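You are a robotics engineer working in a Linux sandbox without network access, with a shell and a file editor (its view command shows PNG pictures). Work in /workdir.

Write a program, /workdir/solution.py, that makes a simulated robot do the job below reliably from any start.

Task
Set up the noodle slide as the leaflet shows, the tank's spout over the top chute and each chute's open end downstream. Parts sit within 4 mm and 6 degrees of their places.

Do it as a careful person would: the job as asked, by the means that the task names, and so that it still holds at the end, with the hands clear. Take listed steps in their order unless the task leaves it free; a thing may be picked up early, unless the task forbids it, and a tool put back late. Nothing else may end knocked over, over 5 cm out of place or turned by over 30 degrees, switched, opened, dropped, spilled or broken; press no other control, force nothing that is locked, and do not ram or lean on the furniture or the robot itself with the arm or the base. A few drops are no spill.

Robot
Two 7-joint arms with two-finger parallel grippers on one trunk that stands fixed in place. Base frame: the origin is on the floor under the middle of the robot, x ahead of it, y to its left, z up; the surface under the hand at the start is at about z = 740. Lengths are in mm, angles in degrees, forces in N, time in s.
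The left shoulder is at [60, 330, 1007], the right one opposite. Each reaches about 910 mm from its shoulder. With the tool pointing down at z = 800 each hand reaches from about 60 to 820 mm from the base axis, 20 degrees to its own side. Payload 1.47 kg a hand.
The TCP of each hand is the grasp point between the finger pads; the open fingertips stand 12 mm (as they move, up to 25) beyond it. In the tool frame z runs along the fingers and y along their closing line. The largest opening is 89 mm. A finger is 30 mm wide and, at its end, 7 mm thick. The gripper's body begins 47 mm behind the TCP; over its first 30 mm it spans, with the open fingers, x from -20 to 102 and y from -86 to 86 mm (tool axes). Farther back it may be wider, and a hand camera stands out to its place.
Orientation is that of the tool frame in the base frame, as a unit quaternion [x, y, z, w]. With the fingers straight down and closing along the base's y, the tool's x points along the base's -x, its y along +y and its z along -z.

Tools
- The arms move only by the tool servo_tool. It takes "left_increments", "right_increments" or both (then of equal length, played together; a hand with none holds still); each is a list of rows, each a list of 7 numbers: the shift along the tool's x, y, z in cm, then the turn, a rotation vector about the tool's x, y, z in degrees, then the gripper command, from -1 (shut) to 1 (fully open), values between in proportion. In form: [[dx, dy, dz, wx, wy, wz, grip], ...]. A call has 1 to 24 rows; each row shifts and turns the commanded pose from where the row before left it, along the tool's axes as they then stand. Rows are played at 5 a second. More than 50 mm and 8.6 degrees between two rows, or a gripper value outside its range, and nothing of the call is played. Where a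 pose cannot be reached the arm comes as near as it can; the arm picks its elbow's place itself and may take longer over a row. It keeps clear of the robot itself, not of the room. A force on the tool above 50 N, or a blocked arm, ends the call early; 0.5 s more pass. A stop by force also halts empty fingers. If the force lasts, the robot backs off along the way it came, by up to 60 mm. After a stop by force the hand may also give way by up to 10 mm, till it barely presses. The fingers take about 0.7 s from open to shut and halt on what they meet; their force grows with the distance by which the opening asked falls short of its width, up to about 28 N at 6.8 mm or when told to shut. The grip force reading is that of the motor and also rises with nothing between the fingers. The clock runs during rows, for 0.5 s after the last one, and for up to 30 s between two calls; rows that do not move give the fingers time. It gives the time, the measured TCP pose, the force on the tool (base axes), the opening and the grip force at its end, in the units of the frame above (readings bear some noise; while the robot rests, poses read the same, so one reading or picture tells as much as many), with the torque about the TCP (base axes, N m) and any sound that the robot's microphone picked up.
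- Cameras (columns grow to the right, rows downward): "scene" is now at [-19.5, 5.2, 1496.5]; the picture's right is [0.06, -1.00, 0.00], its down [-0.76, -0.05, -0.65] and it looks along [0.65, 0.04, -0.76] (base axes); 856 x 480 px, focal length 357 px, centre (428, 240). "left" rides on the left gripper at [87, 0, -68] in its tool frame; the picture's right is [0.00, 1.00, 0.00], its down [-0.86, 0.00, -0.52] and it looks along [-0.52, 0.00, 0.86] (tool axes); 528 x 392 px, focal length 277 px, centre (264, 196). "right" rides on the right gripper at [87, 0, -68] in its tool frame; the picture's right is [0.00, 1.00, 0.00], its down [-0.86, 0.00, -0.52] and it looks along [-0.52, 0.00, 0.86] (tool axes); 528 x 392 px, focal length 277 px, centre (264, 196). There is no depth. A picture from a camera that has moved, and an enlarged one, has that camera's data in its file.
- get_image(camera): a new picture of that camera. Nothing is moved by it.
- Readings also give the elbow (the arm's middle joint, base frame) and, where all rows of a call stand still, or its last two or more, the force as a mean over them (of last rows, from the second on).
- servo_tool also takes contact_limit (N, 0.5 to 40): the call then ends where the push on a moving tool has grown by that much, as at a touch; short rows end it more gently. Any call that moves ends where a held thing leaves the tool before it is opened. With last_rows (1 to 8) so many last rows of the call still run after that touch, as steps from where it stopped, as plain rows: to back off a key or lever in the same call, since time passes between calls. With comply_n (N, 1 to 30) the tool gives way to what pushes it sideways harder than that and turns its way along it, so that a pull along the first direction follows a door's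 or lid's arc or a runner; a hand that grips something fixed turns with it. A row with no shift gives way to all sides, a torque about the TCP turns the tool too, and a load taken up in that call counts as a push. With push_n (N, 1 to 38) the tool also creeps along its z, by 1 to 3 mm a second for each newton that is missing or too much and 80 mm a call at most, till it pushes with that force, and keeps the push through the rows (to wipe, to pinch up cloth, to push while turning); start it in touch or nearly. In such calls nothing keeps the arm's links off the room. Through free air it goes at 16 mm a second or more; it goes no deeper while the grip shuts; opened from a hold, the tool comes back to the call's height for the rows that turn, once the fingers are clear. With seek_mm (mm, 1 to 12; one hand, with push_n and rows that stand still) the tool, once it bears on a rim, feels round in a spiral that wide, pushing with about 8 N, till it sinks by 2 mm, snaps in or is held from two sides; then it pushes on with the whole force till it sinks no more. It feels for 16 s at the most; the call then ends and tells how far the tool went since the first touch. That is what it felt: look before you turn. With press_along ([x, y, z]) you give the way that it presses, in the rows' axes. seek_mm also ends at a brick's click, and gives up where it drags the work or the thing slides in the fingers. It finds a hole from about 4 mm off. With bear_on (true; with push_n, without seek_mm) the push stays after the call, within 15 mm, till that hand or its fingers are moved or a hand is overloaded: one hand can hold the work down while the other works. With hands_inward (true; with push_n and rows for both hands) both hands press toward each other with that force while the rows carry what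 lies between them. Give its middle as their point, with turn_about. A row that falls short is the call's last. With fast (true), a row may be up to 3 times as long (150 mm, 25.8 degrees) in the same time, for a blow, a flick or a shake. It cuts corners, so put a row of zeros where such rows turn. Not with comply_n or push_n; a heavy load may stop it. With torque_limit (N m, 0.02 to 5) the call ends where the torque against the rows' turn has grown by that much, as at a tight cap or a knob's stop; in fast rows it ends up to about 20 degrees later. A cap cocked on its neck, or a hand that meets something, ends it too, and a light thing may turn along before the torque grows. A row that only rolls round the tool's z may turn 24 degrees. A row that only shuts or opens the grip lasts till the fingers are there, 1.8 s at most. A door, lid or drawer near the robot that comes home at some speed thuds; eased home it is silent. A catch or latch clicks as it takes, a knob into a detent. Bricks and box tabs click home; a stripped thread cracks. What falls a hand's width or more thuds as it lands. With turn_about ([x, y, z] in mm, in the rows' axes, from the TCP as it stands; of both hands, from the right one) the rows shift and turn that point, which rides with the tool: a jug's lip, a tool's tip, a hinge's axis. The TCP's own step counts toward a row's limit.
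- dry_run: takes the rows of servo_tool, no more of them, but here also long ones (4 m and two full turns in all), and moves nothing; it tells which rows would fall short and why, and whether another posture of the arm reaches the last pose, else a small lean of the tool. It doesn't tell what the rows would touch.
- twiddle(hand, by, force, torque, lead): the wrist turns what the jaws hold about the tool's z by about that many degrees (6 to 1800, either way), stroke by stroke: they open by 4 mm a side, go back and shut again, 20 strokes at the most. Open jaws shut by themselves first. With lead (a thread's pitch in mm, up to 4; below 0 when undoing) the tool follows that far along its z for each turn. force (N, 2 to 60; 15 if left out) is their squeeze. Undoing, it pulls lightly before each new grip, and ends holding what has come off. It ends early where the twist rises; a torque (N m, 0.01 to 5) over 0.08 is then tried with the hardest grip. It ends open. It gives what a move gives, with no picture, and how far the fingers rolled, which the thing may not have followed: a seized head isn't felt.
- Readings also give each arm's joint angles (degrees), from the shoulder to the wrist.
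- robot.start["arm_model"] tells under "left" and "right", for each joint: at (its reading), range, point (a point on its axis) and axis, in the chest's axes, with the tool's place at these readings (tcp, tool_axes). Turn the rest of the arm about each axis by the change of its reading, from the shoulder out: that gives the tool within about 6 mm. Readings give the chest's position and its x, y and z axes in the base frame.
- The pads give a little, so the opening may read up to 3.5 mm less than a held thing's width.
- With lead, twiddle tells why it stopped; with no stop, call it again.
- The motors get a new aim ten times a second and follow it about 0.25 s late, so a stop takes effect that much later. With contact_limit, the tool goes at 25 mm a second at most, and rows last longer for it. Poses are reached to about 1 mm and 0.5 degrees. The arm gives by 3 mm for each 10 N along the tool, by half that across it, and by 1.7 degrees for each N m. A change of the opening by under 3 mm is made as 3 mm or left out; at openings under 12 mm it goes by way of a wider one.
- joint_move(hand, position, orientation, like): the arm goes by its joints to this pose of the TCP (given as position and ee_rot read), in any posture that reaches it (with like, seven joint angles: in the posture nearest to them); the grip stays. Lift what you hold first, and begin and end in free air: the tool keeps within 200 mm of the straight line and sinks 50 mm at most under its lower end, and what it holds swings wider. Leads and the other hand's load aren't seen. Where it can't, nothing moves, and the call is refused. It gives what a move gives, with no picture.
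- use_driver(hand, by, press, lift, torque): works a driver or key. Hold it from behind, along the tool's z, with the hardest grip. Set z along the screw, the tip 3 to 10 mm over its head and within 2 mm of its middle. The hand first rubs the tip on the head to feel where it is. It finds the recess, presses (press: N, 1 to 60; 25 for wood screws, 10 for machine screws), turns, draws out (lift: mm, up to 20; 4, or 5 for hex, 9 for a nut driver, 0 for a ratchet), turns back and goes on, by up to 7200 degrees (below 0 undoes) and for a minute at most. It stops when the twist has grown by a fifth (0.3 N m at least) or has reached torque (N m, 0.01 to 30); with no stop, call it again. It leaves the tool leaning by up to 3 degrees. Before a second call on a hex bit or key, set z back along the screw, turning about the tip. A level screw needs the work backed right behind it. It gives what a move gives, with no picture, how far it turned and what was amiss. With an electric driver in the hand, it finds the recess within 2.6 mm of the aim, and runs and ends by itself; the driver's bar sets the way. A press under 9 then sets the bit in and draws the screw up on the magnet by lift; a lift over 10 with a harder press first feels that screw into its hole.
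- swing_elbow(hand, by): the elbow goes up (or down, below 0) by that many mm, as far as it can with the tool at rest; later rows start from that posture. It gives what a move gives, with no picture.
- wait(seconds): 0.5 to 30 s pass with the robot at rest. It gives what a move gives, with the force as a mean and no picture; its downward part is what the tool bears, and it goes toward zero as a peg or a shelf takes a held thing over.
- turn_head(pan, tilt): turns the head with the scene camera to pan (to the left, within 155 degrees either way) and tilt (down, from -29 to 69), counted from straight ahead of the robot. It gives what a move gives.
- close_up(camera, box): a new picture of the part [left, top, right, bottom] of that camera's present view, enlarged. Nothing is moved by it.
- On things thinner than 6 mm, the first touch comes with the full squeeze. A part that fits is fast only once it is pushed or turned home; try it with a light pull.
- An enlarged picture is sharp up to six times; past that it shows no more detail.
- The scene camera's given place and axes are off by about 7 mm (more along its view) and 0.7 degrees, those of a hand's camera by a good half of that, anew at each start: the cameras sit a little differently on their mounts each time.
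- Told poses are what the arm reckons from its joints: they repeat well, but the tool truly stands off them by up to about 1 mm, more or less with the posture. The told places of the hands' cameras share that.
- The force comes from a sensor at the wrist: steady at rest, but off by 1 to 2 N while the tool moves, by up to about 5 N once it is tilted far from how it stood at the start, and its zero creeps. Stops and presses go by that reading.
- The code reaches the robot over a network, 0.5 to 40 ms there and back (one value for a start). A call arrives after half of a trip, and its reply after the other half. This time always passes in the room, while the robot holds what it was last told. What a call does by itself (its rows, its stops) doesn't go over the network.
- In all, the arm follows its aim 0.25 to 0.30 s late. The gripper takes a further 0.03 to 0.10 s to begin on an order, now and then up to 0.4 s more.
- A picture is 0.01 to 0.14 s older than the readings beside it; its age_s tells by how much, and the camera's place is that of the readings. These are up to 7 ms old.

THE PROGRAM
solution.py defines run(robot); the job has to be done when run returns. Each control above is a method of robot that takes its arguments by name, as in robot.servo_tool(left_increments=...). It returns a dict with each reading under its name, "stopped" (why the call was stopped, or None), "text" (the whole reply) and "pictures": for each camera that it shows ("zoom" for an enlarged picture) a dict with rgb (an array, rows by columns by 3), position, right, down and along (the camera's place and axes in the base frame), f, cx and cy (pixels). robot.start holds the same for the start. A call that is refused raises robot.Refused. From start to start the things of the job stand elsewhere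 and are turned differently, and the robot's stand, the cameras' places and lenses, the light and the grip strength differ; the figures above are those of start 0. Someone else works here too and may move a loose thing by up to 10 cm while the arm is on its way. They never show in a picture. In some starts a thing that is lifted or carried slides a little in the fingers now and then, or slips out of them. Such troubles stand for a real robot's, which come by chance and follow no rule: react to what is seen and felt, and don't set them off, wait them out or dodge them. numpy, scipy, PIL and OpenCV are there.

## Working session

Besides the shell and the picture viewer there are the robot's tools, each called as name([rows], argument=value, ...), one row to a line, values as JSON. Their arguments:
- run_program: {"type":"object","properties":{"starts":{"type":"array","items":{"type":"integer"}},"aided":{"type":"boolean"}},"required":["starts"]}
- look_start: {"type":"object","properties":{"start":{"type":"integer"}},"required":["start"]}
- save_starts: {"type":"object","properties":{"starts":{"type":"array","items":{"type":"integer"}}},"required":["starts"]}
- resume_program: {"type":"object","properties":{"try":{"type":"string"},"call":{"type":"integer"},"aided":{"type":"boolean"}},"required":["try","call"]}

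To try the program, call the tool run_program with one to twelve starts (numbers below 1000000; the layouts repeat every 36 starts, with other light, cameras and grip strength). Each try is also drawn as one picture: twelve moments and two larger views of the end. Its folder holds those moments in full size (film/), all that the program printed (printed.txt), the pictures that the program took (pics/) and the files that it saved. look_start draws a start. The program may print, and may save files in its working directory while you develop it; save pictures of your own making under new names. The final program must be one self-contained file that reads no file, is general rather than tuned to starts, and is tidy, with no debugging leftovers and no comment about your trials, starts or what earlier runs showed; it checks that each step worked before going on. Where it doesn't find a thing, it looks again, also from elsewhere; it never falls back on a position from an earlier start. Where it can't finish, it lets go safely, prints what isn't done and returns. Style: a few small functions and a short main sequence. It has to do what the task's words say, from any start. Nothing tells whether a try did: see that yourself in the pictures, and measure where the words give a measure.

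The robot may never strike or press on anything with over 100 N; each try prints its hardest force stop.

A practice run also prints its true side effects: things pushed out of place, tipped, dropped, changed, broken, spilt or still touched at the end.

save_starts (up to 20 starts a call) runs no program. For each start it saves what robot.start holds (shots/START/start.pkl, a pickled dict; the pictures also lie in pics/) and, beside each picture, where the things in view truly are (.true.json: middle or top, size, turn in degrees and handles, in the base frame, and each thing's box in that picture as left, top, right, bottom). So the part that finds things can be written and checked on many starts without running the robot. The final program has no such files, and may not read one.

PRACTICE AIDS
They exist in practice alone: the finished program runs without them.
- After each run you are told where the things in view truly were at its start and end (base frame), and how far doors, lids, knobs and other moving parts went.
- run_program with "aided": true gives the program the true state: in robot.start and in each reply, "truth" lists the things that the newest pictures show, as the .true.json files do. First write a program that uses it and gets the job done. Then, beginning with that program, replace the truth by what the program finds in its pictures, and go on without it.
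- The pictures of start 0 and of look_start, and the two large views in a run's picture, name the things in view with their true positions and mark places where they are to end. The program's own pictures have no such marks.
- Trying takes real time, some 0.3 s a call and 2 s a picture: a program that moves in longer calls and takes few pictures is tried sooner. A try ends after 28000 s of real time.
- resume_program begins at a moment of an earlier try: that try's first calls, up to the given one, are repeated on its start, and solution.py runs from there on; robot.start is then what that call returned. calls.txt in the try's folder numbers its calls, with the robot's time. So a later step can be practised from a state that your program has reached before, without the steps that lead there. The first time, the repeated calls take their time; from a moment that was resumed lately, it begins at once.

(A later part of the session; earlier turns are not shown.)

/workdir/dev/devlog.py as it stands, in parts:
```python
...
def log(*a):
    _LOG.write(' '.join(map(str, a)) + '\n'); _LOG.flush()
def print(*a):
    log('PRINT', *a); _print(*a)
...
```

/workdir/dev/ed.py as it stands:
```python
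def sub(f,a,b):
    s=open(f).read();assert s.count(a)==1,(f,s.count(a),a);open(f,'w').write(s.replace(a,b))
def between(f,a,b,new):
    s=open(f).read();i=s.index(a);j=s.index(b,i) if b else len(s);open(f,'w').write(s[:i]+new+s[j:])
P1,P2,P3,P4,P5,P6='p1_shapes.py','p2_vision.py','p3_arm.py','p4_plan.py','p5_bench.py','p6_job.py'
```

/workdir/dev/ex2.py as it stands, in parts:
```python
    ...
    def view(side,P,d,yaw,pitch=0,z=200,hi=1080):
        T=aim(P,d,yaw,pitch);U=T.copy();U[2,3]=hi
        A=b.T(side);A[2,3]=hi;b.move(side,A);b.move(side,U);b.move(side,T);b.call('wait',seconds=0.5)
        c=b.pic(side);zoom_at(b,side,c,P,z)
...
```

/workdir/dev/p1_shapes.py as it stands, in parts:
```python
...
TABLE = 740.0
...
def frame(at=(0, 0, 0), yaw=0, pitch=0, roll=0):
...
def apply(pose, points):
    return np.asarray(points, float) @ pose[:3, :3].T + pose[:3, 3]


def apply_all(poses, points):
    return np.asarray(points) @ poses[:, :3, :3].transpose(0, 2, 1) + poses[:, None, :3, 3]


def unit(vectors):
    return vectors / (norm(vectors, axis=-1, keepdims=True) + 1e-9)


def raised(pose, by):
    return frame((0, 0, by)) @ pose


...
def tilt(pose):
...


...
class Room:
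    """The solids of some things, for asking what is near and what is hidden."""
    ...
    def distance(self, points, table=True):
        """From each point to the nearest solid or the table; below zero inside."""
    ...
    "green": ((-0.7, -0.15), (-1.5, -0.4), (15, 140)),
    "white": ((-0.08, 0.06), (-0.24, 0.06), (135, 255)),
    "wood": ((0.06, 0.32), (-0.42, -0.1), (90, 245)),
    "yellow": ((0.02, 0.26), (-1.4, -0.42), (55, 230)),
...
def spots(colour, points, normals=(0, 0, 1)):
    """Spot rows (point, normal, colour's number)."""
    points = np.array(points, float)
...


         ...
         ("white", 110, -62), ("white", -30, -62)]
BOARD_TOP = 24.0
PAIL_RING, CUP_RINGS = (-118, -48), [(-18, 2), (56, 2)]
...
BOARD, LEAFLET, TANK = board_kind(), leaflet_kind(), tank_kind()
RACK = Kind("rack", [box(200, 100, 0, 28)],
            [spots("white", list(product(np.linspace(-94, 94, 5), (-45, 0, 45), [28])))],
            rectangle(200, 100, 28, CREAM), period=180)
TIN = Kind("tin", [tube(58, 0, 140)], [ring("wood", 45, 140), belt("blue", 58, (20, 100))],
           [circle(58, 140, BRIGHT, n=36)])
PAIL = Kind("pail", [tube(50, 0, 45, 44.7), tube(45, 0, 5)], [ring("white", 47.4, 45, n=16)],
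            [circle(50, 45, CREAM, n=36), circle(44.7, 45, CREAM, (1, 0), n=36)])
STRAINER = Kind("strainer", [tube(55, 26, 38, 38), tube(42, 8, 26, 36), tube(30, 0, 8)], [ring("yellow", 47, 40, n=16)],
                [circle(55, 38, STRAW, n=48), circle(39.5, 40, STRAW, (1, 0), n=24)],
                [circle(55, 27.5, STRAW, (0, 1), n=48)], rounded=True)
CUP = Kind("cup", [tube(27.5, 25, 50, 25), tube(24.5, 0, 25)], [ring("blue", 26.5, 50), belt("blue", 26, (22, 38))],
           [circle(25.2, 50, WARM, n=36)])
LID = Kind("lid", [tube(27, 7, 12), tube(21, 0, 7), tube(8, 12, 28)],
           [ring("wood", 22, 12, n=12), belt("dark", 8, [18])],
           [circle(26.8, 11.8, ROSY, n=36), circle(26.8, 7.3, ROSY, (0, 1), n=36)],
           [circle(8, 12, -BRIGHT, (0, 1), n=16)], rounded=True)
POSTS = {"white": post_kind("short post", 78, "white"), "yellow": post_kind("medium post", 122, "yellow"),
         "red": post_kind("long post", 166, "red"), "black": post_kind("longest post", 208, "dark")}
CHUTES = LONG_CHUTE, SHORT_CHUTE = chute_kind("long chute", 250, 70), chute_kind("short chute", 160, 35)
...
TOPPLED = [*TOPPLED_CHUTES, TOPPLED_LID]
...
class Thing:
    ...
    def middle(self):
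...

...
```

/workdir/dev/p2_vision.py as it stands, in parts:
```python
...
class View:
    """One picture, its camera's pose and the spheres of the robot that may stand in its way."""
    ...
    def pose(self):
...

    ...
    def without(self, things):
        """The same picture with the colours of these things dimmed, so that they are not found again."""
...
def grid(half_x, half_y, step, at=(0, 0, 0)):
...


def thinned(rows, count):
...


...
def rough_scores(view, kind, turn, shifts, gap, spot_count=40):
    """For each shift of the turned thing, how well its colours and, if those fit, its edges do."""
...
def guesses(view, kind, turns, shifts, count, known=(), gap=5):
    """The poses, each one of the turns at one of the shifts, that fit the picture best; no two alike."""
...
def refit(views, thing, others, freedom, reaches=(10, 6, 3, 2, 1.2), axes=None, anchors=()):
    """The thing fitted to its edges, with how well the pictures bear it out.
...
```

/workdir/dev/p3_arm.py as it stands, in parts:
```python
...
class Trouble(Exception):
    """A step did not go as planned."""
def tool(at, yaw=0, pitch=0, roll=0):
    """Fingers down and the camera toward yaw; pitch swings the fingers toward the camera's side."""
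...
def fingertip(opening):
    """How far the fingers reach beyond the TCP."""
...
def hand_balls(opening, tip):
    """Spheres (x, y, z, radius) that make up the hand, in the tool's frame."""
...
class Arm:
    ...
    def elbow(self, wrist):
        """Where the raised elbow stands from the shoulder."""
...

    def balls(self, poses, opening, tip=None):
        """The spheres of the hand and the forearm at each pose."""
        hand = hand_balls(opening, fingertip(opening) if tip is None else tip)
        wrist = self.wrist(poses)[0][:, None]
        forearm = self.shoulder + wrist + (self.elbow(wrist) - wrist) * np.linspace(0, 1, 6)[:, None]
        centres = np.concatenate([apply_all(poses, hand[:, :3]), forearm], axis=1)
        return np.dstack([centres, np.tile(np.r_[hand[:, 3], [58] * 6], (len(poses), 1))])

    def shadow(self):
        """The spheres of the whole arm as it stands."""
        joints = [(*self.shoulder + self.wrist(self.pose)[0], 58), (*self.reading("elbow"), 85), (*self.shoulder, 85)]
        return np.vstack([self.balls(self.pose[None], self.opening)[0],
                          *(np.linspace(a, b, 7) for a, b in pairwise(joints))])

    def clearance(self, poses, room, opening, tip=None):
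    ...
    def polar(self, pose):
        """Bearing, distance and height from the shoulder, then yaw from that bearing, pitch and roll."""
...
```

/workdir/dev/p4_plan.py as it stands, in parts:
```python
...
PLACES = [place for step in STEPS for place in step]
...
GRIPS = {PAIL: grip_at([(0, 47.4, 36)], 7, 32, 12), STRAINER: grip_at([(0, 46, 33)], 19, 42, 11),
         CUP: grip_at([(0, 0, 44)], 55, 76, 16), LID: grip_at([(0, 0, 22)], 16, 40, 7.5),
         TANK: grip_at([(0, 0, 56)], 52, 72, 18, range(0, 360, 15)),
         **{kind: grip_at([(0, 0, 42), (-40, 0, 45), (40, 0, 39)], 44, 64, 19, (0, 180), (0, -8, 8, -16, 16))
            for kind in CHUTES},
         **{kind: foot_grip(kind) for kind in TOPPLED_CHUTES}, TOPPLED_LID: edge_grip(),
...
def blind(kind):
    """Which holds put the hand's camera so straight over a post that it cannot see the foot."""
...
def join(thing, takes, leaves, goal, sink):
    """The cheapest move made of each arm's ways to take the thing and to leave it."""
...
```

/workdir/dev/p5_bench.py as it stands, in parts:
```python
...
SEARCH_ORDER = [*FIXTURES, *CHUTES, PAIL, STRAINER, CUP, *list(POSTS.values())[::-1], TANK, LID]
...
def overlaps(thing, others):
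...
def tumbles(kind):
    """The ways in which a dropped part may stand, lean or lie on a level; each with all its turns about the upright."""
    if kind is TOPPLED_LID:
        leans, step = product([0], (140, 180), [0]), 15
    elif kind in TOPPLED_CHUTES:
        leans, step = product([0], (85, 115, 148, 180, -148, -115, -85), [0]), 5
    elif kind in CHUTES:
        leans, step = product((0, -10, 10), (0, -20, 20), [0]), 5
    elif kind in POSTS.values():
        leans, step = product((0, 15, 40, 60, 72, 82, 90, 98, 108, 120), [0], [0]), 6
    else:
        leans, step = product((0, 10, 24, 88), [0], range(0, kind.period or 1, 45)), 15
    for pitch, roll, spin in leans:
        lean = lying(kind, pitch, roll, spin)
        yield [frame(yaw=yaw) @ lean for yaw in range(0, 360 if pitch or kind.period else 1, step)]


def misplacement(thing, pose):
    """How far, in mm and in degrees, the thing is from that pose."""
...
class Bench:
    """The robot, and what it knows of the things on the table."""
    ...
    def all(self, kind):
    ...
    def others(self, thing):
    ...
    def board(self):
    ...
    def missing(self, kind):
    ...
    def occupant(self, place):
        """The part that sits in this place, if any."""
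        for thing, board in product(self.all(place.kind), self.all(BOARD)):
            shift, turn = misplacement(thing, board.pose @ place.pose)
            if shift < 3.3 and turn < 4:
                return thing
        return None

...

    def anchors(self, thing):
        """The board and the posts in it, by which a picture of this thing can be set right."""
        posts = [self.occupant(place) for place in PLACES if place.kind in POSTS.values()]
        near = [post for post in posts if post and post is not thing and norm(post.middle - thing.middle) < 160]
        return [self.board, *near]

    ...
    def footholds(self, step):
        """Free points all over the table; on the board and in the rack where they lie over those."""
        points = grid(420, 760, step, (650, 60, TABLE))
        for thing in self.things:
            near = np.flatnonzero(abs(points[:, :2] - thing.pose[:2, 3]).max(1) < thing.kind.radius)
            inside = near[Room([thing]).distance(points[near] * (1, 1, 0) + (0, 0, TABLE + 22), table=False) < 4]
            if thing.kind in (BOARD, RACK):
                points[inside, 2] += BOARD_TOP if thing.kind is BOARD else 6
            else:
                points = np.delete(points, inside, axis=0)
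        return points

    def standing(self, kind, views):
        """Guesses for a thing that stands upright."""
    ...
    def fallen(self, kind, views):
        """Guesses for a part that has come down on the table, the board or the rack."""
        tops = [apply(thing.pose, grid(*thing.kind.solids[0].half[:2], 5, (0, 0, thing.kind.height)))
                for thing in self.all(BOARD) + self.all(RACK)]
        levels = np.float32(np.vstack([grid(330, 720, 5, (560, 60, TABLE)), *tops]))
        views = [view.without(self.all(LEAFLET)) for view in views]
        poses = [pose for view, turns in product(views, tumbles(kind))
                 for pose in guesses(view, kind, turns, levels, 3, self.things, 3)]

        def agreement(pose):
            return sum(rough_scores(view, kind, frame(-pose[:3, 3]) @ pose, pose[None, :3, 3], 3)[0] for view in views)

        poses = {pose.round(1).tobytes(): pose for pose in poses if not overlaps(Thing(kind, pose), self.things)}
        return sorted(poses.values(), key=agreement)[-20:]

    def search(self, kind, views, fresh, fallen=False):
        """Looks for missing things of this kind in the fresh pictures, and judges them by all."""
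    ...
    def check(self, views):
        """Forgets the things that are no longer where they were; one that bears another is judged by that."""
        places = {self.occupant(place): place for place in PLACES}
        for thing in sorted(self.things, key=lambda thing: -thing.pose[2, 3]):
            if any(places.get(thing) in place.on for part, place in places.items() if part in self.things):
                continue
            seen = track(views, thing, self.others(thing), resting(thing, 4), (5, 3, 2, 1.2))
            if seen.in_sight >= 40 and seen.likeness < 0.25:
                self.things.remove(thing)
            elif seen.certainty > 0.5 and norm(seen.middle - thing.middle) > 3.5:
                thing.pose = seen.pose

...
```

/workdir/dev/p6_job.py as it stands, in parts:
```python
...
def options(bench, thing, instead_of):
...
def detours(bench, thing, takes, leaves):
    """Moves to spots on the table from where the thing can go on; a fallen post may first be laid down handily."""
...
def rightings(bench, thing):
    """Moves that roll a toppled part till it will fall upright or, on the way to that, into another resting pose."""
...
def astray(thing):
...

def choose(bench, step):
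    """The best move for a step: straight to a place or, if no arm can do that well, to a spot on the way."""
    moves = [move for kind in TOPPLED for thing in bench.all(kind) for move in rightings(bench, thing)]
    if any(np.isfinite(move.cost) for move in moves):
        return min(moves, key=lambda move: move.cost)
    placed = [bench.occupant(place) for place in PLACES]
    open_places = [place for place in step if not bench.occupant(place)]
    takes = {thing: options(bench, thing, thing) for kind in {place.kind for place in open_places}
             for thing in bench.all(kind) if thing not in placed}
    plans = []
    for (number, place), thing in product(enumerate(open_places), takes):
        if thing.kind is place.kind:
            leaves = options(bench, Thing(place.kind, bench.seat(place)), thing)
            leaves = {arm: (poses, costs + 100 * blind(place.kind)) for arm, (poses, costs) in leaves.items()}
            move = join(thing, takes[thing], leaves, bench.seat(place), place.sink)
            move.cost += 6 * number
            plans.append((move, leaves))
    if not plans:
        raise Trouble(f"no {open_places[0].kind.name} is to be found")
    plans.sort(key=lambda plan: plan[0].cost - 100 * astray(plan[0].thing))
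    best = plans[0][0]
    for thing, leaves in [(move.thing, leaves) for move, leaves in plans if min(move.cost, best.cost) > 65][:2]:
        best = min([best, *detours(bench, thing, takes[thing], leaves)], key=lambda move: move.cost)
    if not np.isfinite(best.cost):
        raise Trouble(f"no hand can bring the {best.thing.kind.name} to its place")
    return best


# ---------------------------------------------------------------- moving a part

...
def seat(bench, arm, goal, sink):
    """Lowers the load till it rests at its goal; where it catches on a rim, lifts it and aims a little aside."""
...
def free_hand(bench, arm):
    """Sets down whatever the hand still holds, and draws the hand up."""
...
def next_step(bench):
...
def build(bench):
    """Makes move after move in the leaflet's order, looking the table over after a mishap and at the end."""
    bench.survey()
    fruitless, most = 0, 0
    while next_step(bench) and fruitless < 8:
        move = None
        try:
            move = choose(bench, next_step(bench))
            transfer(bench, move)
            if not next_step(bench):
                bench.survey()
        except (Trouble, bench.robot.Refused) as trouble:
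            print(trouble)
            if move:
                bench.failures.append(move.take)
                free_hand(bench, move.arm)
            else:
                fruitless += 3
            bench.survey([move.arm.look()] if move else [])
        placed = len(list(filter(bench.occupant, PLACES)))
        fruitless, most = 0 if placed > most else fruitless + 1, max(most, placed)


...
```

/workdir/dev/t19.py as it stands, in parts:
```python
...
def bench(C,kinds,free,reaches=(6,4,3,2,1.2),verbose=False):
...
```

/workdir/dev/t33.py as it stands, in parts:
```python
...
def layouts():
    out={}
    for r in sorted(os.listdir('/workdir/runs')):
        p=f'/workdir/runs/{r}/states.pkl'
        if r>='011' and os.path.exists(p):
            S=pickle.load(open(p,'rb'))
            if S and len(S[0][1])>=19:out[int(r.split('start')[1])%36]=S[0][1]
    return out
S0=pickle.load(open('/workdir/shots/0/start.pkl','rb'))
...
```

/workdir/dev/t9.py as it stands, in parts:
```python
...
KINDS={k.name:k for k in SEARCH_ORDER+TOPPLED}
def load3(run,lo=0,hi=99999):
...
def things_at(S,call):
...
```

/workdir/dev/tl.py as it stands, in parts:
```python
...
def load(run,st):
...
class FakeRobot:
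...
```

```bash
cd /workdir/dev && python3 - <<'E'
from ed import *
sub(P1,'''    "wood": (''','''    "birch": ((0.0, 0.16), (-0.3, -0.08), (120, 255)),
    "wood": (''')
sub(P1,'''[spots("white", list(product(np.linspace(-94, 94, 5)''','''[spots("birch", list(product(np.linspace(-94, 94, 5)''')
E
cat > r3.py <<'E'
from fv import *
for run in sys.argv[1:]:
    S=pickle.load(open(f'/workdir/runs/{run}/states.pkl','rb'))
    V,arms,sc,S=load3(run,30,S[0][0])
    V=[v for v in V if v.camera.name=='scene'][:6]
    B=Bench.__new__(Bench);B.things=[t for t in things_at(S,S[0][0]) if t.kind is BOARD]
    t0=time.time()
    for k in SEARCH_ORDER[1:]:B.search(k,V,V)
    print(run,'%.0f'%(time.time()-t0),'missing',[k.name for k in SEARCH_ORDER if B.missing(k)])
    print('   ','; '.join('%s %.2f/%.2f %s'%(t.kind.name,t.certainty,t.support,np.round(t.colours,1)) for t in B.things[1:]),flush=True)
    print('   ',[(t.kind.name,t.pose[:3,3].round()) for t in B.things if t.kind in(RACK,POSTS['yellow'])])
E
python3 r3.py 033_start32 029_start49; cat /tmp/old0.txt | cut -c1-200
```

```text
033_start32 45 missing []
    leaflet 0.98/0.98 [0.7]; rack 0.85/0.85 [0.8]; tin 0.97/0.97 [0.7 1. ]; long chute 0.97/0.97 [0.8]; long chute 0.95/0.95 [0.9]; short chute 0.92/0.92 [1.]; pail 0.59/1.00 [0.4]; strainer 0.80/0.80 [1.]; cup 1.00/1.00 [0.9]; cup 0.92/0.92 [0.8]; longest post 0.50/0.85 [0.8 0.4 1. ]; long post 0.58/0.97 [0.9 0.4 1. ]; long post 0.56/0.97 [0.9 0.4 1. ]; medium post 0.65/0.91 [0.5 0.9 0.9]; medium post 0.49/0.81 [0.9 0.9 0.4]; short post 0.72/0.83 [1.  0.6]; short post 0.70/0.80 [1.  0.6]; tank 0.99/0.99 [0.9 1.  1. ]; lid 0.83/0.95 [1.  0.6]
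    [('rack', array([ 635., -417.,  740.])), ('medium post', array([ 602., -489.,  746.])), ('medium post', array([ 607., -439.,  746.]))]
029_start49 48 missing []
    leaflet 0.97/0.97 [1.]; rack 0.81/0.84 [0.7]; tin 0.97/0.97 [1. 1.]; long chute 0.99/0.99 [1.]; long chute 0.96/0.96 [1.]; short chute 0.94/0.94 [1.]; pail 1.00/1.00 [0.8]; strainer 0.84/0.84 [1.]; cup 0.92/0.92 [0.8]; cup 0.92/0.92 [0.8]; longest post 0.82/0.82 [0.8 0.9 1. ]; long post 0.94/0.94 [0.9 0.9 1. ]; long post 0.91/0.91 [0.9 1.  1. ]; medium post 0.91/0.91 [0.9 1.  0.8]; medium post 0.80/0.80 [0.9 1.  0.8]; short post 0.76/0.76 [1.  0.9]; short post 0.74/0.74 [0.9 0.9]; tank 0.93/0.93 [1. 1. 1.]; lid 0.83/0.83 [1.  0.9]
    [('rack', array([ 624., -286.,  740.])), ('medium post', array([ 605., -363.,  746.])), ('medium post', array([ 601., -313.,  746.]))]
0 [580.  82.]  pl sr cp cp stpt mmpt mmpt lgpt lgpt stpt R:ltpt ltpt lgce stce lgce tk R:ld(49 p0) ld | 18s ['16 short post/rack', '28 pail/rack']
2 [578.  47.]  pl sr cp cp stpt stpt mmpt mmpt lgpt lgpt R:ltpt(50 p12) ltpt lgce stce lgce tk R:ld(89 p0) ld(58 p11) | 17s ['19 long chute/board', '35 lid/short post']
4 [531.  95.]  pl sr cp cp stpt ltpt mmpt mmpt lgpt lgpt stpt lgce stce lgce tk ld(71 p24) | 22s ['27 pail/rack', '31 strainer/rack']
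6 [521.  40.]  pl sr cp cp stpt ltpt mmpt mmpt lgpt lgpt stpt lgce stce lgce tk R:ld(49 p0) ld | 19s ['17 long chute/board', '24 long chute/long chute']
8 [464.  30.]  pl sr cp cp stpt ltpt mmpt mmpt lgpt lgpt stpt lgce stce lgce tk ld | 21s ['15 short post/rack', '28 rack/board']
10 [432. 237.]  pl sr cp cp stpt stpt ltpt mmpt mmpt lgpt lgpt lgce stce(41 p0 o61) lgce tk ld | 19s ['23 short chute/long chute', '24 pail/rack']
```

```bash
cd /workdir/dev && python3 - <<'E'
from ed import *
sub(P1,'"white": ((-0.08, 0.06),','"white": ((-0.08, 0.1),')
# wrist housing
between(P3,'    def balls(self, poses, opening, tip=None):','    def shadow(self):','''    def balls(self, poses, opening, tip=None):
        """The spheres of the hand, the forearm and the wrist's motor, which stands out sideways, at each pose."""
        hand = hand_balls(opening, fingertip(opening) if tip is None else tip)
        wrist = self.wrist(poses)[0][:, None]
        forearm = self.shoulder + wrist + (self.elbow(wrist) - wrist) * np.linspace(0, 1, 6)[:, None]
        motor = forearm[:, :1] + unit(np.cross(wrist * (1, 1, 0), poses[:, None, :3, 2])) * [[-45], [45]]
        centres = np.concatenate([apply_all(poses, hand[:, :3]), forearm, motor], axis=1)
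        return np.dstack([centres, np.tile(np.r_[hand[:, 3], [58] * 8], (len(poses), 1))])

''')
# placed parts
sub(P5,'''            shift, turn = misplacement(thing, board.pose @ place.pose)
            if shift < 3.3 and turn < 4:
                return thing
''','''            pose = board.pose @ place.pose
            if thing.kind in CHUTES:  # the pegs fix it lengthwise better than pictures can tell
                pose = pose @ frame((np.clip(apply(inv(pose), thing.pose[:3, 3])[0], -5, 5), 0, 0))
            shift, turn = misplacement(thing, pose)
            if shift < 3.3 and turn < 4:
                return thing
''')
sub(P5,'''            elif seen.certainty > 0.5 and norm(seen.middle - thing.middle) > 3.5:
''','''            elif seen.certainty > 0.5 and norm(seen.middle - thing.middle) > (7.5 if thing in places else 3.5):
''')
# leaning posts in the rack
sub(P5,'product((0, 15, 40, 60, 72, 82, 90, 98, 108, 120), [0], [0]), 6','product((0, 7, 15, 40, 60, 72, 82, 90, 98, 108, 120), [0], [0]), 6')
sub(P5,'''        tops = [apply(thing.pose, grid(*thing.kind.solids[0].half[:2], 5, (0, 0, thing.kind.height)))
                for thing in self.all(BOARD) + self.all(RACK)]
''','''        floors = [(thing, thing.kind.height) for thing in self.all(BOARD) + self.all(RACK)]
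        floors += [(rack, RACK_FLOOR) for rack in self.all(RACK) if kind in POSTS.values()]
        tops = [apply(thing.pose, grid(*thing.kind.solids[0].half[:2], 5, (0, 0, z))) for thing, z in floors]
''')
sub(P5,'BOARD_TOP if thing.kind is BOARD else 6','BOARD_TOP if thing.kind is BOARD else RACK_FLOOR')
sub(P1,'BOARD_TOP = 24.0','BOARD_TOP, RACK_FLOOR = 24.0, 6.0')
# covered parts
between(P6,'def choose(bench, step):','# ---------------------------------------------------------------- moving a part','''def uppermost(thing, others):
    """Of the parts that hang over a thing and would be swept off by lifting it, one that lies free itself."""
    skin = apply(thing.pose, thinned(thing.kind.skin, 300))
    column = np.vstack([skin + (0, 0, z) for z in range(20, 280, 10)])
    for other in sorted(others, key=lambda other: -other.middle[2]):
        if other.kind in GRIPS and other.middle[2] > thing.middle[2] and Room([other]).distance(column).min() < -1:
            return uppermost(other, [part for part in others if part is not other]) or other
    return None


def clearing(bench, thing):
    """The best move that puts a part out of the way, on the table."""
    takes = options(bench, thing, thing)
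    return cheapest(detours(bench, thing, takes, takes), thing)


def cheapest(moves, thing):
    best = min(moves, key=lambda move: move.cost, default=None)
    if best is None or not np.isfinite(best.cost):
        raise Trouble(f"no hand can move the {thing.kind.name} as it should go")
    return best


def placing(bench, open_places, loose):
    """The best move that fills one of the places: straight there or, if no arm can do that well, part of the way."""
    takes, plans = {thing: options(bench, thing, thing) for thing in loose}, []
    for (number, place), thing in product(enumerate(open_places), loose):
        if thing.kind is place.kind:
            leaves = options(bench, Thing(place.kind, bench.seat(place)), thing)
            leaves = {arm: (poses, costs + 100 * blind(place.kind)) for arm, (poses, costs) in leaves.items()}
            move = join(thing, takes[thing], leaves, bench.seat(place), place.sink)
            move.cost += 6 * number
            plans.append((move, leaves))
    plans.sort(key=lambda plan: plan[0].cost - 100 * astray(plan[0].thing))
    moves = [plans[0][0]]
    for thing, leaves in [(move.thing, leaves) for move, leaves in plans if min(move.cost, moves[0].cost) > 65][:2]:
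        moves += detours(bench, thing, takes[thing], leaves)
    return cheapest(moves, moves[0].thing)


def choose(bench, step):
    """The next move for a step; before it, a toppled part is set upright and a part in the way is taken off."""
    moves = [move for kind in TOPPLED for thing in bench.all(kind) for move in rightings(bench, thing)]
    if any(np.isfinite(move.cost) for move in moves):
        return min(moves, key=lambda move: move.cost)
    placed = list(filter(None, map(bench.occupant, PLACES)))
    open_places = [place for place in step if not bench.occupant(place)]
    loose = [thing for thing in bench.things if thing.kind in {p.kind for p in open_places} and thing not in placed]
    if not loose:
        raise Trouble(f"no {open_places[0].kind.name} is to be found")
    for thing in [Thing(place.kind, bench.seat(place)) for place in open_places] + loose:
        if cover := uppermost(thing, placed):
            return clearing(bench, cover)
    return placing(bench, open_places, loose)


''')
sub(P6,'''    while next_step(bench) and fruitless < 8:''','''    while next_step(bench) and fruitless < 14:''')
sub(P6,'''            if move:
                bench.failures.append(move.take)
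                free_hand(bench, move.arm)
            else:
                fruitless += 3
''','''            fruitless += 1 if move else 6
            if move:
                bench.failures.append(move.take)
                free_hand(bench, move.arm)
''')
E
cat /tmp/old0.txt | cut -c1-150
```

```text
0 [580.  82.]  pl sr cp cp stpt mmpt mmpt lgpt lgpt stpt R:ltpt ltpt lgce stce lgce tk R:ld(49 p0) ld | 18s ['16 short post/rack', '28 pail/rack']
2 [578.  47.]  pl sr cp cp stpt stpt mmpt mmpt lgpt lgpt R:ltpt(50 p12) ltpt lgce stce lgce tk R:ld(89 p0) ld(58 p11) | 17s ['19 long chute/board', '3
4 [531.  95.]  pl sr cp cp stpt ltpt mmpt mmpt lgpt lgpt stpt lgce stce lgce tk ld(71 p24) | 22s ['27 pail/rack', '31 strainer/rack']
6 [521.  40.]  pl sr cp cp stpt ltpt mmpt mmpt lgpt lgpt stpt lgce stce lgce tk R:ld(49 p0) ld | 19s ['17 long chute/board', '24 long chute/long chute
8 [464.  30.]  pl sr cp cp stpt ltpt mmpt mmpt lgpt lgpt stpt lgce stce lgce tk ld | 21s ['15 short post/rack', '28 rack/board']
10 [432. 237.]  pl sr cp cp stpt stpt ltpt mmpt mmpt lgpt lgpt lgce stce(41 p0 o61) lgce tk ld | 19s ['23 short chute/long chute', '24 pail/rack']
12 [563.  60.]  pl sr cp cp stpt stpt ltpt mmpt mmpt lgpt lgpt lgce stce R:lgce(58 p0) lgce tk ld | 18s ['18 tank/long chute', '23 tank/board']
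14 [530.  59.]  pl sr cp cp stpt ltpt mmpt mmpt lgpt lgpt stpt lgce stce lgce tk R:ld(48 p0) ld | 19s ['17 long chute/board', '37 lid/strainer']
```

```bash
cd /workdir/dev && python3 - <<'E'
from ed import *
between(P6,'def uppermost(thing, others):','def clearing(bench, thing):','''def uppermost(thing, parts):
    """Of the parts that hang over a thing and would be swept off by lifting it, one that lies free itself."""
    column = np.vstack([apply(raised(thing.pose, z), thing.kind.skin) for z in range(20, 280, 10)])
    for part in sorted(parts, key=lambda part: -part.middle[2]):
        if part.middle[2] > thing.middle[2] and Room([part]).distance(column, table=False).min() < 2:
            return uppermost(part, parts) or part
    return None


''')
sub(P6,'''    placed = list(filter(None, map(bench.occupant, PLACES)))
    open_places''','''    placed = list(filter(None, map(bench.occupant, PLACES)))
    later = list(filter(None, map(bench.occupant, PLACES[PLACES.index(step[-1]) + 1:])))
    open_places''')
sub(P6,'uppermost(thing, placed)','uppermost(thing, later)')
E
pkill -f t33.py; cat > u1.py <<'E'
from t33 import *
L=layouts()
S=pickle.load(open('/workdir/runs/033_start31/states.pkl','rb'))
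def fresh():
    T=[Thing(KINDS[k],p) for k,p in S[0][1]]
    B=Bench(FakeRobot(S0));B.things=T;B.ground=[t.pose[:2,3] for t in T];used=[]
    for pl in PLACES:
        t=next(t for t in T if t.kind is pl.kind and t not in used);used.append(t);t.pose=B.board.pose@pl.pose
    return B,used
for i,pose in ((13,frame((450,60,740),100)),(1,frame((450,60,740))),(12,frame((450,60,740),100))):
    B,U=fresh();print(U[i].kind.name,[ (lambda c:c and c.kind.name)(uppermost(u,U)) for u in U] if i==13 else '')
    U[i].pose=pose;s=''
    for n in range(18):
        st=next_step(B)
        if not st:break
        try:m=choose(B,st)
        except Trouble as e:s+=' FAIL '+str(e);break
        s+=' %s%s(%s %d)'%('' if m.sink else 'R:',m.thing.kind.name,m.arm.side[0],m.cost);m.thing.pose=m.goal
    print(s,flush=True)
# the pose of the knock
B,U=fresh();U[14].pose=frame((837,411,740));U[15].pose=frame((450,-400,740));a=B.arms['left']
p=tool((550,-199,801),-90,25);print('gap',a.clearance(p[None],Room(B.others(U[14])),52))
E
(python3 t33.py 1 > /tmp/new1.txt 2>&1 &); timeout 500 python3 u1.py; (python3 t33.py 0 > /tmp/new0.txt 2>&1 &)
```

```text
long chute ['lid', 'lid', None, None, 'lid', 'lid', 'lid', 'lid', 'lid', 'lid', 'lid', 'lid', 'lid', 'lid', 'lid', None]
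 R:lid(r 110) R:tank(r 39) long chute(l 5) tank(r 4) lid(r 40)
strainer 
 R:lid(r 110) R:tank(r 39) R:long chute(l 36) R:short chute(l 32) R:long chute(l 52) strainer(l 13) long chute(l 11) short chute(l 1) long chute(l 3) tank(r 4) lid(r 40)
short chute 
 R:lid(r 110) R:tank(r 39) R:long chute(l 36) short chute(l 21) long chute(l 3) tank(r 4) lid(r 40)
gap [-3.89]
```

```bash
cd /workdir/dev && cat > u2.py <<'E'
from fv import *
import os
V,arms,sc,S=load3('033_start32',30,50)
T=things_at(S,99999);T0=things_at(S,S[0][0])
keep=[t for t in T if t.kind in (BOARD,LEAFLET,TIN,PAIL,STRAINER,CUP) or (t.kind in POSTS.values() and t.kind is not POSTS['red'])]+[t for t in T0 if t.kind in (*CHUTES,TANK,LID)]
B=Bench.__new__(Bench);B.things=keep
cams={'zoom':sc,'left':arms['left'].camera,'right':arms['right'].camera}
W=[]
for f in sorted(glob.glob('/workdir/runs/032_start32/pics/*.png')):
    n,c=os.path.basename(f)[:-4].split('_')
    if 542<=int(n)<=590:
        p=json.load(open(f[:-4]+'.json'));p['rgb']=cv2.imread(f)[...,::-1].copy();W.append(View(p,cams[c]))
print(len(W))
t0=time.time();B.search(RACK,W[:6],W[:6]);n=len(B.things);print(B.things[-1].kind.name,B.things[-1].pose[:3,3],B.things[-1].certainty)
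B.search(POSTS['red'],W,W);print('standing',len(B.things)-n,time.time()-t0)
B.search(POSTS['red'],W,W,True);print(time.time()-t0)
for t in B.things[n:]:print(t.kind.name,'%.2f'%t.certainty,t.support,t.in_sight,t.colours,t.middle,tilt(t.pose))
B.arms=arms;B.failures=[];B.ground=[t.pose[:2,3] for t in T0]
for i in range(2):
    m=choose(B,next_step(B));print(m.thing.kind.name,m.cost,m.arm.polar(m.take).round(),m.sink);m.thing.pose=m.goal
E
timeout 550 python3 u2.py; cat /tmp/new[01].txt | cut -c1-150
```

```text
13
rack [ 634.48 -406.13  739.92] 0.9689922480620154
standing 0 9.852906703948975
93.31232237815857
long post 0.34 0.6070588235294118 425 [np.float32(0.49730787), np.float32(0.5520464), np.float32(0.75066125)] [ 664.38 -358.55  833.97] 0.2262562402276797
long post 0.278445588316739 [  -3.  605. -103.   -4.   -0.   -0.] 18
0 [580.  82.]  pl sr cp cp stpt mmpt mmpt lgpt lgpt stpt R:ltpt ltpt lgce stce lgce tk R:ld(49 p0) ld | 23s ['16 short post/rack', '28 pail/rack']
2 [578.  47.]  pl sr cp cp stpt stpt mmpt mmpt lgpt lgpt R:ltpt(50 p12) ltpt lgce stce lgce tk R:ld(89 p0) ld(58 p11) | 32s ['19 long chute/board', '3
4 [531.  95.]  pl sr cp cp stpt ltpt mmpt mmpt lgpt lgpt stpt lgce stce lgce tk ld(71 p24) | 36s ['27 pail/rack', '31 strainer/rack']
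Traceback (most recent call last):
  File "/workdir/dev/u2.py", line 20, in <module>
    m=choose(B,next_step(B));print(m.thing.kind.name,m.cost,m.arm.polar(m.take).round(),m.sink);m.thing.pose=m.goal
  File "/workdir/dev/p6_job.py", line 104, in choose
    raise Trouble(f"no {open_places[0].kind.name} is to be found")
tl.Trouble: no long post is to be found
```

```bash
cd /workdir/dev && python3 - <<'E'
s=open('u2.py').read()
s=s[:s.index("B.search(POSTS['red'],W,W);")]
s=s.replace("W.append(View(p,cams[c]))","W.append(View(p,cams[c]))\n        if c!='zoom':\n            v=W[-1];mount=np.eye(4);mount[:3,:3]=np.c_[(0,1,0),(-.857,0,-.515),(-.515,0,.857)];mount[:3,3]=87,0,-68;v.balls=arms[c].balls((v.told@inv(mount))[None],42)[0]")
s+='''
K=POSTS['red']
B.search(K,W,W);print('standing',len(B.things)-n,time.time()-t0)
for t in B.things[n:]:print(t.kind.name,'%.2f'%t.certainty,t.support,t.in_sight,t.colours,t.middle,tilt(t.pose))
B.search(K,W,W,True);print(time.time()-t0)
for t in B.things[n:]:print(t.kind.name,'%.2f'%t.certainty,t.support,t.in_sight,t.colours,t.middle,tilt(t.pose))
g=Thing(K,frame((660,-406,746),126)@frame(pitch=9))
t=refit(W,g,B.things[:n+1],(8,8,6,6,6,6),(12,8,4,2,1.2));print('true','%.2f'%t.certainty,t.support,t.in_sight,t.colours,t.middle,tilt(t.pose),overlaps(t,B.things[:n+1]))
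'''
open('u3.py','w').write(s)
E
timeout 550 python3 u3.py; cat /tmp/new[01].txt | cut -c1-150
```

```text
13
rack [ 634.48 -406.13  739.92] 0.9689922480620154
standing 1 14.379423141479492
long post 0.76 0.8141025641025641 312 [np.float32(0.6526454), np.float32(0.7949019), np.float32(1.0)] [ 664.46 -358.58  834.03] 0.0
61.144620418548584
long post 0.76 0.8141025641025641 312 [np.float32(0.6526454), np.float32(0.7949019), np.float32(1.0)] [ 664.46 -358.58  834.03] 0.0
true 0.71 0.8338557993730408 319 [np.float32(0.59733146), np.float32(0.8652668), np.float32(0.8856201)] [ 652.85 -397.07  834.42] 9.954181991419402 False
0 [580.  82.]  pl sr cp cp stpt mmpt mmpt lgpt lgpt stpt R:ltpt ltpt lgce stce lgce tk R:ld(49 p0) ld | 23s ['16 short post/rack', '28 pail/rack']
2 [578.  47.]  pl sr cp cp stpt stpt mmpt mmpt lgpt lgpt R:ltpt(50 p12) ltpt lgce stce lgce tk R:ld(89 p0) ld(58 p11) | 32s ['19 long chute/board', '3
4 [531.  95.]  pl sr cp cp stpt ltpt mmpt mmpt lgpt lgpt stpt lgce stce lgce tk ld(71 p24) | 36s ['27 pail/rack', '31 strainer/rack']
6 [521.  40.]  pl sr cp cp stpt ltpt mmpt mmpt lgpt lgpt stpt lgce stce lgce tk R:ld(49 p0) ld | 27s ['17 long chute/board', '24 long chute/long chute
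8 [464.  30.]  pl sr cp cp stpt ltpt mmpt mmpt lgpt lgpt stpt lgce stce lgce tk ld | 29s ['15 short post/rack', '28 rack/board']
10 [432. 237.]  pl sr cp cp stpt stpt ltpt mmpt mmpt lgpt lgpt lgce stce(41 p0 o61) lgce tk ld | 31s ['23 short chute/long chute', '24 pail/rack']
```

```bash
cd /workdir/dev && sed -i 's/product((0, 7, 15, 40,/product((0, 10, 18, 40,/' p5_bench.py && timeout 550 python3 u3.py; cat /tmp/new1.txt | tail -3; cat /tmp/new0.txt | cut -c1-130 | tail -n +7; pgrep -fa t33
```

```text
13
rack [ 634.48 -406.13  739.92] 0.9689922480620154
standing 1 13.589334964752197
long post 0.76 0.8141025641025641 312 [np.float32(0.6526454), np.float32(0.7949019), np.float32(1.0)] [ 664.46 -358.58  834.03] 0.0
57.83237028121948
long post 0.76 0.8141025641025641 312 [np.float32(0.6526454), np.float32(0.7949019), np.float32(1.0)] [ 664.46 -358.58  834.03] 0.0
true 0.71 0.8338557993730408 319 [np.float32(0.59733146), np.float32(0.8652668), np.float32(0.8856201)] [ 652.85 -397.07  834.42] 9.954181991419402 False
12 [563.  60.]  pl sr cp cp stpt stpt ltpt mmpt mmpt lgpt lgpt lgce stce R:lgce(58 p0) lgce tk ld | 24s ['18 tank/long chute', '23
14 [530.  59.]  pl sr cp cp stpt ltpt mmpt mmpt lgpt lgpt stpt lgce stce lgce tk R:ld(48 p0) ld | 28s ['17 long chute/board', '37 
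16 [478.  82.]  pl sr cp cp stpt ltpt mmpt mmpt lgpt lgpt stpt lgce(56 p0 o50) stce lgce tk ld | 30s ['18 long chute/long chute', 
```

```bash
cd /workdir/dev && kill 13294; sed -i "s/if r>='011' and/if r>='011' and r[:3] not in('030','031') and/" t33.py; (python3 t33.py 1 > /tmp/new1.txt 2>&1 &) ; python3 - <<'E'
s=open('u3.py').read()
s=s.replace("B.search(K,W,W,True);print(time.time()-t0)","")
s+='''
known=[x for x in B.things if x.kind is K]
D=[v.without(known).without(B.all(LEAFLET)) for v in W]
print([round(float(rough_scores(v,K,frame(-t.pose[:3,3])@t.pose,t.pose[None,:3,3],3)[0]),2) for v in D])
print([round(float(rough_scores(v,K,frame(-t.pose[:3,3])@t.pose,t.pose[None,:3,3],3)[0]),2) for v in W])
H=B.fallen(K,[v.without(known) for v in W])
for p in H:
    h=Thing(K,p)
    if norm(h.middle-t.middle)<40:
        r=refit([v.without(known) for v in W],h,B.things,(8,8,6,6,6,6),(12,8,4,2,1.2));print(h.middle,round(tilt(p)),overlaps(h,B.things),'->',r.middle,round(tilt(r.pose)),'%.2f %.2f'%(r.certainty,r.support),np.round(r.colours,2),overlaps(r,B.things))
r=refit([v.without(known) for v in W],t,B.things,(8,8,6,6,6,6),(12,8,4,2,1.2));print('%.2f %.2f'%(r.certainty,r.support),r.colours)
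'''
open('u4.py','w').write(s)
E
timeout 550 python3 u4.py
```

```text
13
rack [ 634.48 -406.13  739.92] 0.9689922480620154
standing 1 16.514174699783325
long post 0.76 0.8141025641025641 312 [np.float32(0.6526454), np.float32(0.7949019), np.float32(1.0)] [ 664.46 -358.58  834.03] 0.0
long post 0.76 0.8141025641025641 312 [np.float32(0.6526454), np.float32(0.7949019), np.float32(1.0)] [ 664.46 -358.58  834.03] 0.0
true 0.71 0.8338557993730408 319 [np.float32(0.59733146), np.float32(0.8652668), np.float32(0.8856201)] [ 652.85 -397.07  834.42] 9.954181991419402 False
[0.21, 0.0, 0.0, 1.27, 0.0, 0.0, 0.13, 0.78, 0.0, 1.01, 0.0, 0.0, 0.0]
[0.21, 0.0, 0.0, 1.27, 0.0, 0.0, 0.13, 0.78, 0.0, 1.01, 0.0, 0.0, 0.0]
0.70 0.84 [np.float32(0.5814563), np.float32(0.8643029), np.float32(0.9095468)]
```

```bash
cd /workdir/dev && python3 - <<'E'
s=open('u3.py').read()
s=s.replace("B.search(K,W,W,True);print(time.time()-t0)","")
s+='''
known=[x for x in B.things if x.kind is K]
D=[v.without(known).without(B.all(LEAFLET)) for v in W]
rack=B.all(RACK)[0]
lv=np.float32(apply(rack.pose,grid(100,50,5,(0,0,6))));lv2=np.float32(np.vstack([lv,lv+(0,0,22),grid(330, 720, 5, (560, 60, TABLE))]))
turns=list(tumbles(K))[1];print(len(turns),tilt(turns[0]))
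for l in (lv,lv2):
  for p in guesses(D[3],K,turns,l,6,B.things,3):print(Thing(K,p).middle,rough_scores(D[3],K,frame(-p[:3,3])@p,p[None,:3,3],3),overlaps(Thing(K,p),B.things))
  print()
'''
open('u4.py','w').write(s)
E
timeout 550 python3 u4.py
```

```text
13
rack [ 634.48 -406.13  739.92] 0.9689922480620154
standing 1 13.882948637008667
long post 0.76 0.8141025641025641 312 [np.float32(0.6526454), np.float32(0.7949019), np.float32(1.0)] [ 664.46 -358.58  834.03] 0.0
long post 0.76 0.8141025641025641 312 [np.float32(0.6526454), np.float32(0.7949019), np.float32(1.0)] [ 664.46 -358.58  834.03] 0.0
true 0.71 0.8338557993730408 319 [np.float32(0.59733146), np.float32(0.8652668), np.float32(0.8856201)] [ 652.85 -397.07  834.42] 9.954181991419402 False
60 9.999999999999975
[ 655.14 -397.57  834.66] [1.27] False
[ 630.91 -385.83  834.66] [1.02] False
[ 640.17 -396.51  834.66] [0.99] False
[ 631.26 -380.84  834.66] [0.69] False
[ 635.89 -386.18  834.66] [0.68] False
[ 655.84 -387.6   834.66] [0.66] False

[ 660.   -400.    828.75] [1.2] False
[ 500.   -200.    828.75] [0.19] False
[ 626.27 -380.49  856.66] [1.07] False
[ 565.   -195.    828.75] [1.05] False
[ 540.   -185.    828.75] [0.97] False
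[ 495.   -205.    828.75] [0.93] False
```

```bash
cd /workdir/dev && python3 - <<'E'
from ed import *
sub(P5,'''        views = [view.without(self.all(LEAFLET)) for view in views]
''','''        views = [view.without(self.all(LEAFLET) + self.set_posts()) for view in views]
''')
sub(P5,'''    def anchors(self, thing):
        """The board and the posts in it, by which a picture of this thing can be set right."""
        posts = [self.occupant(place) for place in PLACES if place.kind in POSTS.values()]
        near = [post for post in posts if post and post is not thing and norm(post.middle - thing.middle) < 160]
''','''    def occupants(self, places):
        return list(filter(None, map(self.occupant, places)))

    def set_posts(self):
        return self.occupants(place for place in PLACES if place.kind in POSTS.values())

    def anchors(self, thing):
        """The board and the posts in it, by which a picture of this thing can be set right."""
        near = [post for post in self.set_posts() if post is not thing and norm(post.middle - thing.middle) < 160]
''')
sub(P6,'''    placed = list(filter(None, map(bench.occupant, PLACES)))
    later = list(filter(None, map(bench.occupant, PLACES[PLACES.index(step[-1]) + 1:])))
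''','''    placed, later = bench.occupants(PLACES), bench.occupants(PLACES[PLACES.index(step[-1]) + 1:])
''')
sub(P6,"placed = len(list(filter(bench.occupant, PLACES)))","placed = len(bench.occupants(PLACES))")
s=open('u3.py').read()
s+='''
B.arms=arms;B.failures=[];B.ground=[t.pose[:2,3] for t in T0]
for i in range(2):
    m=choose(B,next_step(B));print(m.thing.kind.name,m.thing.middle,m.cost,m.arm.polar(m.take).round(),m.sink);m.thing.pose=m.goal
'''
open('u4.py','w').write(s)
E
timeout 550 python3 u4.py; cat /tmp/new[01].txt | cut -c1-130 | tail -n +10
```

```text
13
rack [ 634.48 -406.13  739.92] 0.9689922480620154
standing 1 13.755138158798218
long post 0.76 0.8141025641025641 312 [np.float32(0.6526454), np.float32(0.7949019), np.float32(1.0)] [ 664.46 -358.58  834.03] 0.0
43.87103319168091
long post 0.76 0.8141025641025641 312 [np.float32(0.6526454), np.float32(0.7949019), np.float32(1.0)] [ 664.46 -358.58  834.03] 0.0
long post 0.70 0.8512658227848101 316 [np.float32(0.57298386), np.float32(0.8915513), np.float32(0.9095468)] [ 652.92 -397.15  834.32] 9.97682190197277
true 0.71 0.8338557993730408 319 [np.float32(0.59733146), np.float32(0.8652668), np.float32(0.8856201)] [ 652.85 -397.07  834.42] 9.954181991419402 False
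long post [ 664.46 -358.58  834.03] 3.190426406073231 [  -3.  605. -103.   63.   -0.    0.] 18
long post [ 652.92 -397.15  834.32] 2.1694512842442824 [  -6.  589. -104.    4.    6.   -8.] 18
18 [594. 155.]  pl sr cp cp ltpt lgpt lgpt mmpt mmpt stpt(52 p24) R:stpt stpt lgce stce lgce tk ld | 25s ['21 rack/board', '23 lon
20 [474.  29.]  pl sr cp cp stpt ltpt mmpt mmpt lgpt lgpt stpt lgce stce lgce tk R:ld(51 p0) ld | 38s ['21 long chute/long chute',
22 [560. 131.]  pl sr cp cp stpt mmpt mmpt lgpt lgpt stpt(46 p24) R:ltpt ltpt lgce stce lgce tk ld | 26s ['24 strainer/pail', '33 
24 [520.  90.]  pl sr cp cp stpt mmpt mmpt lgpt ltpt lgpt stpt lgce(40 p0 o58) stce lgce tk R:ld(46 p0) ld | 28s ['19 long chute/l
26 [576. 174.]  pl sr cp cp stpt mmpt mmpt lgpt stpt(47 p24) R:ltpt ltpt R:lgpt lgpt lgce stce lgce(93 p-14) tk ld(48 p0) | 29s ['
28 [530. 111.]  pl sr cp cp ltpt stpt lgpt mmpt mmpt lgpt stpt lgce stce lgce tk ld | 27s ['23 strainer/rack', '24 long chute/boar
1 [556.   9.]  pl sr cp cp stpt ltpt mmpt mmpt lgpt lgpt stpt(45 p24) lgce stce lgce R:tk(60 p25) tk ld(62 p11) | 31s ['21 long ch
3 [531. 124.]  pl sr cp cp stpt stpt mmpt mmpt lgpt lgpt R:ltpt ltpt lgce stce lgce tk R:ld(45 p0) ld | 31s ['25 leaflet/board', '
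5 [560. 146.]  pl sr cp cp stpt mmpt mmpt lgpt stpt lgpt R:ltpt ltpt lgce stce lgce tk ld(55 p0) | 22s ['17 rack/board', '18 short
7 [510. 146.]  pl sr cp cp ltpt stpt lgpt stpt mmpt lgpt mmpt lgce stce lgce tk ld | 20s ['18 long chute/long chute', '26 long chu
9 [665. 134.]  pl sr cp cp mmpt mmpt lgpt(56 p25) stpt R:ltpt ltpt R:lgpt lgpt stpt(48 p24) lgce stce lgce tk ld(63 p24) | 26s ['2
11 [592.  -6.]  pl sr cp cp stpt ltpt mmpt mmpt stpt lgpt lgpt lgce stce lgce tk ld(80 p37) | 23s ['21 strainer/rack', '23 long ch
```

```bash
cd /workdir/dev && cat > r1.py <<'E'
from fv import *
import os
for run in sorted(os.listdir('/workdir/runs')):
    if run[:3] not in('027','028','029','033') or not os.path.exists(f'/workdir/runs/{run}/log.pkl'):continue
    V,arms,sc,S=load3(run,30,60)
    V=[v for v in V if v.camera.name=='scene'][:6]
    B=Bench.__new__(Bench);B.things=[t for t in things_at(S,S[0][0]) if t.kind in(BOARD,LEAFLET)]
    H=[Thing(RACK,p) for p in B.standing(RACK,V)]
    F=sorted([refit(V,t,B.things,(8,8,.3,0,0,5),(8,4,2,1.2)) for t in H if not overlaps(t,B.things)],key=lambda t:-t.certainty)
    o=next((t for t in F if norm(t.middle-F[0].middle)>8),None)
    print(run,(F[0].pose[:2,3]-B.board.pose[:2,3]).round(),'%.2f'%F[0].certainty,o and ((o.pose[:2,3]-B.board.pose[:2,3]).round(),'%.2f'%o.certainty,o.in_sight),flush=True)
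E
timeout 400 python3 r1.py; cat /tmp/new[01].txt | cut -c1-130 | tail -n +16
```

```text
027_start37 [ 116. -351.] 0.88 (array([ -13., -132.]), '0.53', 148)
027_start38 [ 147. -368.] 0.88 (array([ 122., -369.]), '0.62', 117)
027_start40 [  76. -266.] 0.77 (array([ 127., -217.]), '0.50', 154)
027_start43 [  93. -375.] 0.72 (array([ -1., 302.]), '0.49', 104)
027_start44 [ 107. -320.] 0.72 (array([ -16., -134.]), '0.42', 124)
027_start47 [ 147. -351.] 0.85 (array([ 122., -340.]), '0.73', 101)
028_start44 [ 107. -320.] 0.74 (array([-10., 131.]), '0.48', 108)
028_start48 [ 161. -347.] 0.68 (array([ 188., -344.]), '0.63', 89)
028_start56 [  99. -347.] 0.77 (array([-72., -86.]), '0.39', 78)
028_start58 [ 137. -357.] 0.88 (array([ 113., -352.]), '0.75', 154)
028_start59 [ 136. -313.] 0.86 (array([ -21., -137.]), '0.63', 129)
028_start61 [  99. -346.] 0.79 (array([ 34., -89.]), '0.45', 153)
028_start63 [ 176. -348.] 0.92 (array([ 155., -338.]), '0.69', 154)
028_start65 [  86. -356.] 0.86 (array([ 136., -306.]), '0.44', 142)
029_start49 [ 104. -325.] 0.81 (array([  51., -280.]), '0.49', 152)
029_start50 [ 146. -339.] 0.85 (array([ 177., -287.]), '0.64', 115)
029_start51 [  94. -345.] 0.90 (array([  93., -337.]), '0.67', 143)
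029_start52 [ 141. -322.] 0.79 (array([-61.,  88.]), '0.66', 76)
029_start53 [  63. -325.] 0.89 (array([ -21., -139.]), '0.68', 97)
029_start54 [  17. -318.] 0.72 (array([ -25., -139.]), '0.63', 105)
029_start60 [  92. -327.] 0.80 (array([ -15., -136.]), '0.56', 122)
029_start64 [  35. -396.] 0.77 (array([ 35., -86.]), '0.47', 135)
029_start72 [  82. -366.] 0.85 (array([-90.,  71.]), '0.50', 102)
029_start75 [ 134. -350.] 0.86 (array([-77.,  79.]), '0.65', 80)
033_start31 [  74. -335.] 0.83 (array([ -26., -137.]), '0.58', 144)
033_start32 [ 108. -345.] 0.85 (array([  64., -289.]), '0.47', 107)
31 [645.  95.]  pl sr cp cp ltpt mmpt lgpt lgpt stpt(65 p24) R:mmpt mmpt R:stpt stpt lgce stce(38 p0 o59) lgce R:tk(58 p24) tk ld 
1 [556.   9.]  pl sr cp cp stpt ltpt mmpt mmpt lgpt lgpt stpt(45 p24) lgce stce lgce R:tk(60 p25) tk ld(62 p11) | 31s ['21 long ch
3 [531. 124.]  pl sr cp cp stpt stpt mmpt mmpt lgpt lgpt R:ltpt ltpt lgce stce lgce tk R:ld(45 p0) ld | 31s ['25 leaflet/board', '
5 [560. 146.]  pl sr cp cp stpt mmpt mmpt lgpt stpt lgpt R:ltpt ltpt lgce stce lgce tk ld(55 p0) | 22s ['17 rack/board', '18 short
7 [510. 146.]  pl sr cp cp ltpt stpt lgpt stpt mmpt lgpt mmpt lgce stce lgce tk ld | 20s ['18 long chute/long chute', '26 long chu
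9 [665. 134.]  pl sr cp cp mmpt mmpt lgpt(56 p25) stpt R:ltpt ltpt R:lgpt lgpt stpt(48 p24) lgce stce lgce tk ld(63 p24) | 26s ['2
11 [592.  -6.]  pl sr cp cp stpt ltpt mmpt mmpt stpt lgpt lgpt lgce stce lgce tk ld(80 p37) | 23s ['21 strainer/rack', '23 long ch
13 [520.  39.]  pl sr cp cp stpt ltpt mmpt mmpt lgpt lgpt stpt lgce stce lgce tk R:ld(49 p0) ld | 23s ['28 strainer/pail', '28 cup
15 [567.  64.]  pl sr cp cp stpt mmpt mmpt lgpt lgpt stpt(48 p24) R:ltpt ltpt lgce stce lgce tk R:ld(53 p0) ld | 20s ['28 long chu
17 [615. 160.]  pl sr cp cp stpt mmpt mmpt lgpt lgpt stpt(46 p24) R:ltpt ltpt lgce stce lgce tk R:ld(86 p0) ld(55 p11) | 16s ['24 
19 [582. 176.]  pl sr cp cp stpt mmpt mmpt lgpt lgpt R:ltpt ltpt R:stpt(93 p37) stpt lgce stce lgce tk ld(64 p11) | 20s ['21 rack/
21 [591.  80.]  pl sr cp cp stpt mmpt mmpt stpt lgpt lgpt R:ltpt ltpt lgce stce lgce tk ld(84 p37) | 18s ['33 rack/board', '33 pai
23 [582. 124.]  pl sr cp cp stpt mmpt mmpt lgpt lgpt(51 p25) R:ltpt ltpt R:stpt(158 p55) stpt lgce R:stce(54 p11) stce lgce[x-40] 
25 [532. 127.]  pl sr cp cp stpt mmpt mmpt lgpt lgpt stpt(54 p24) R:ltpt ltpt lgce stce lgce tk ld | 18s ['18 long chute/long chut
```

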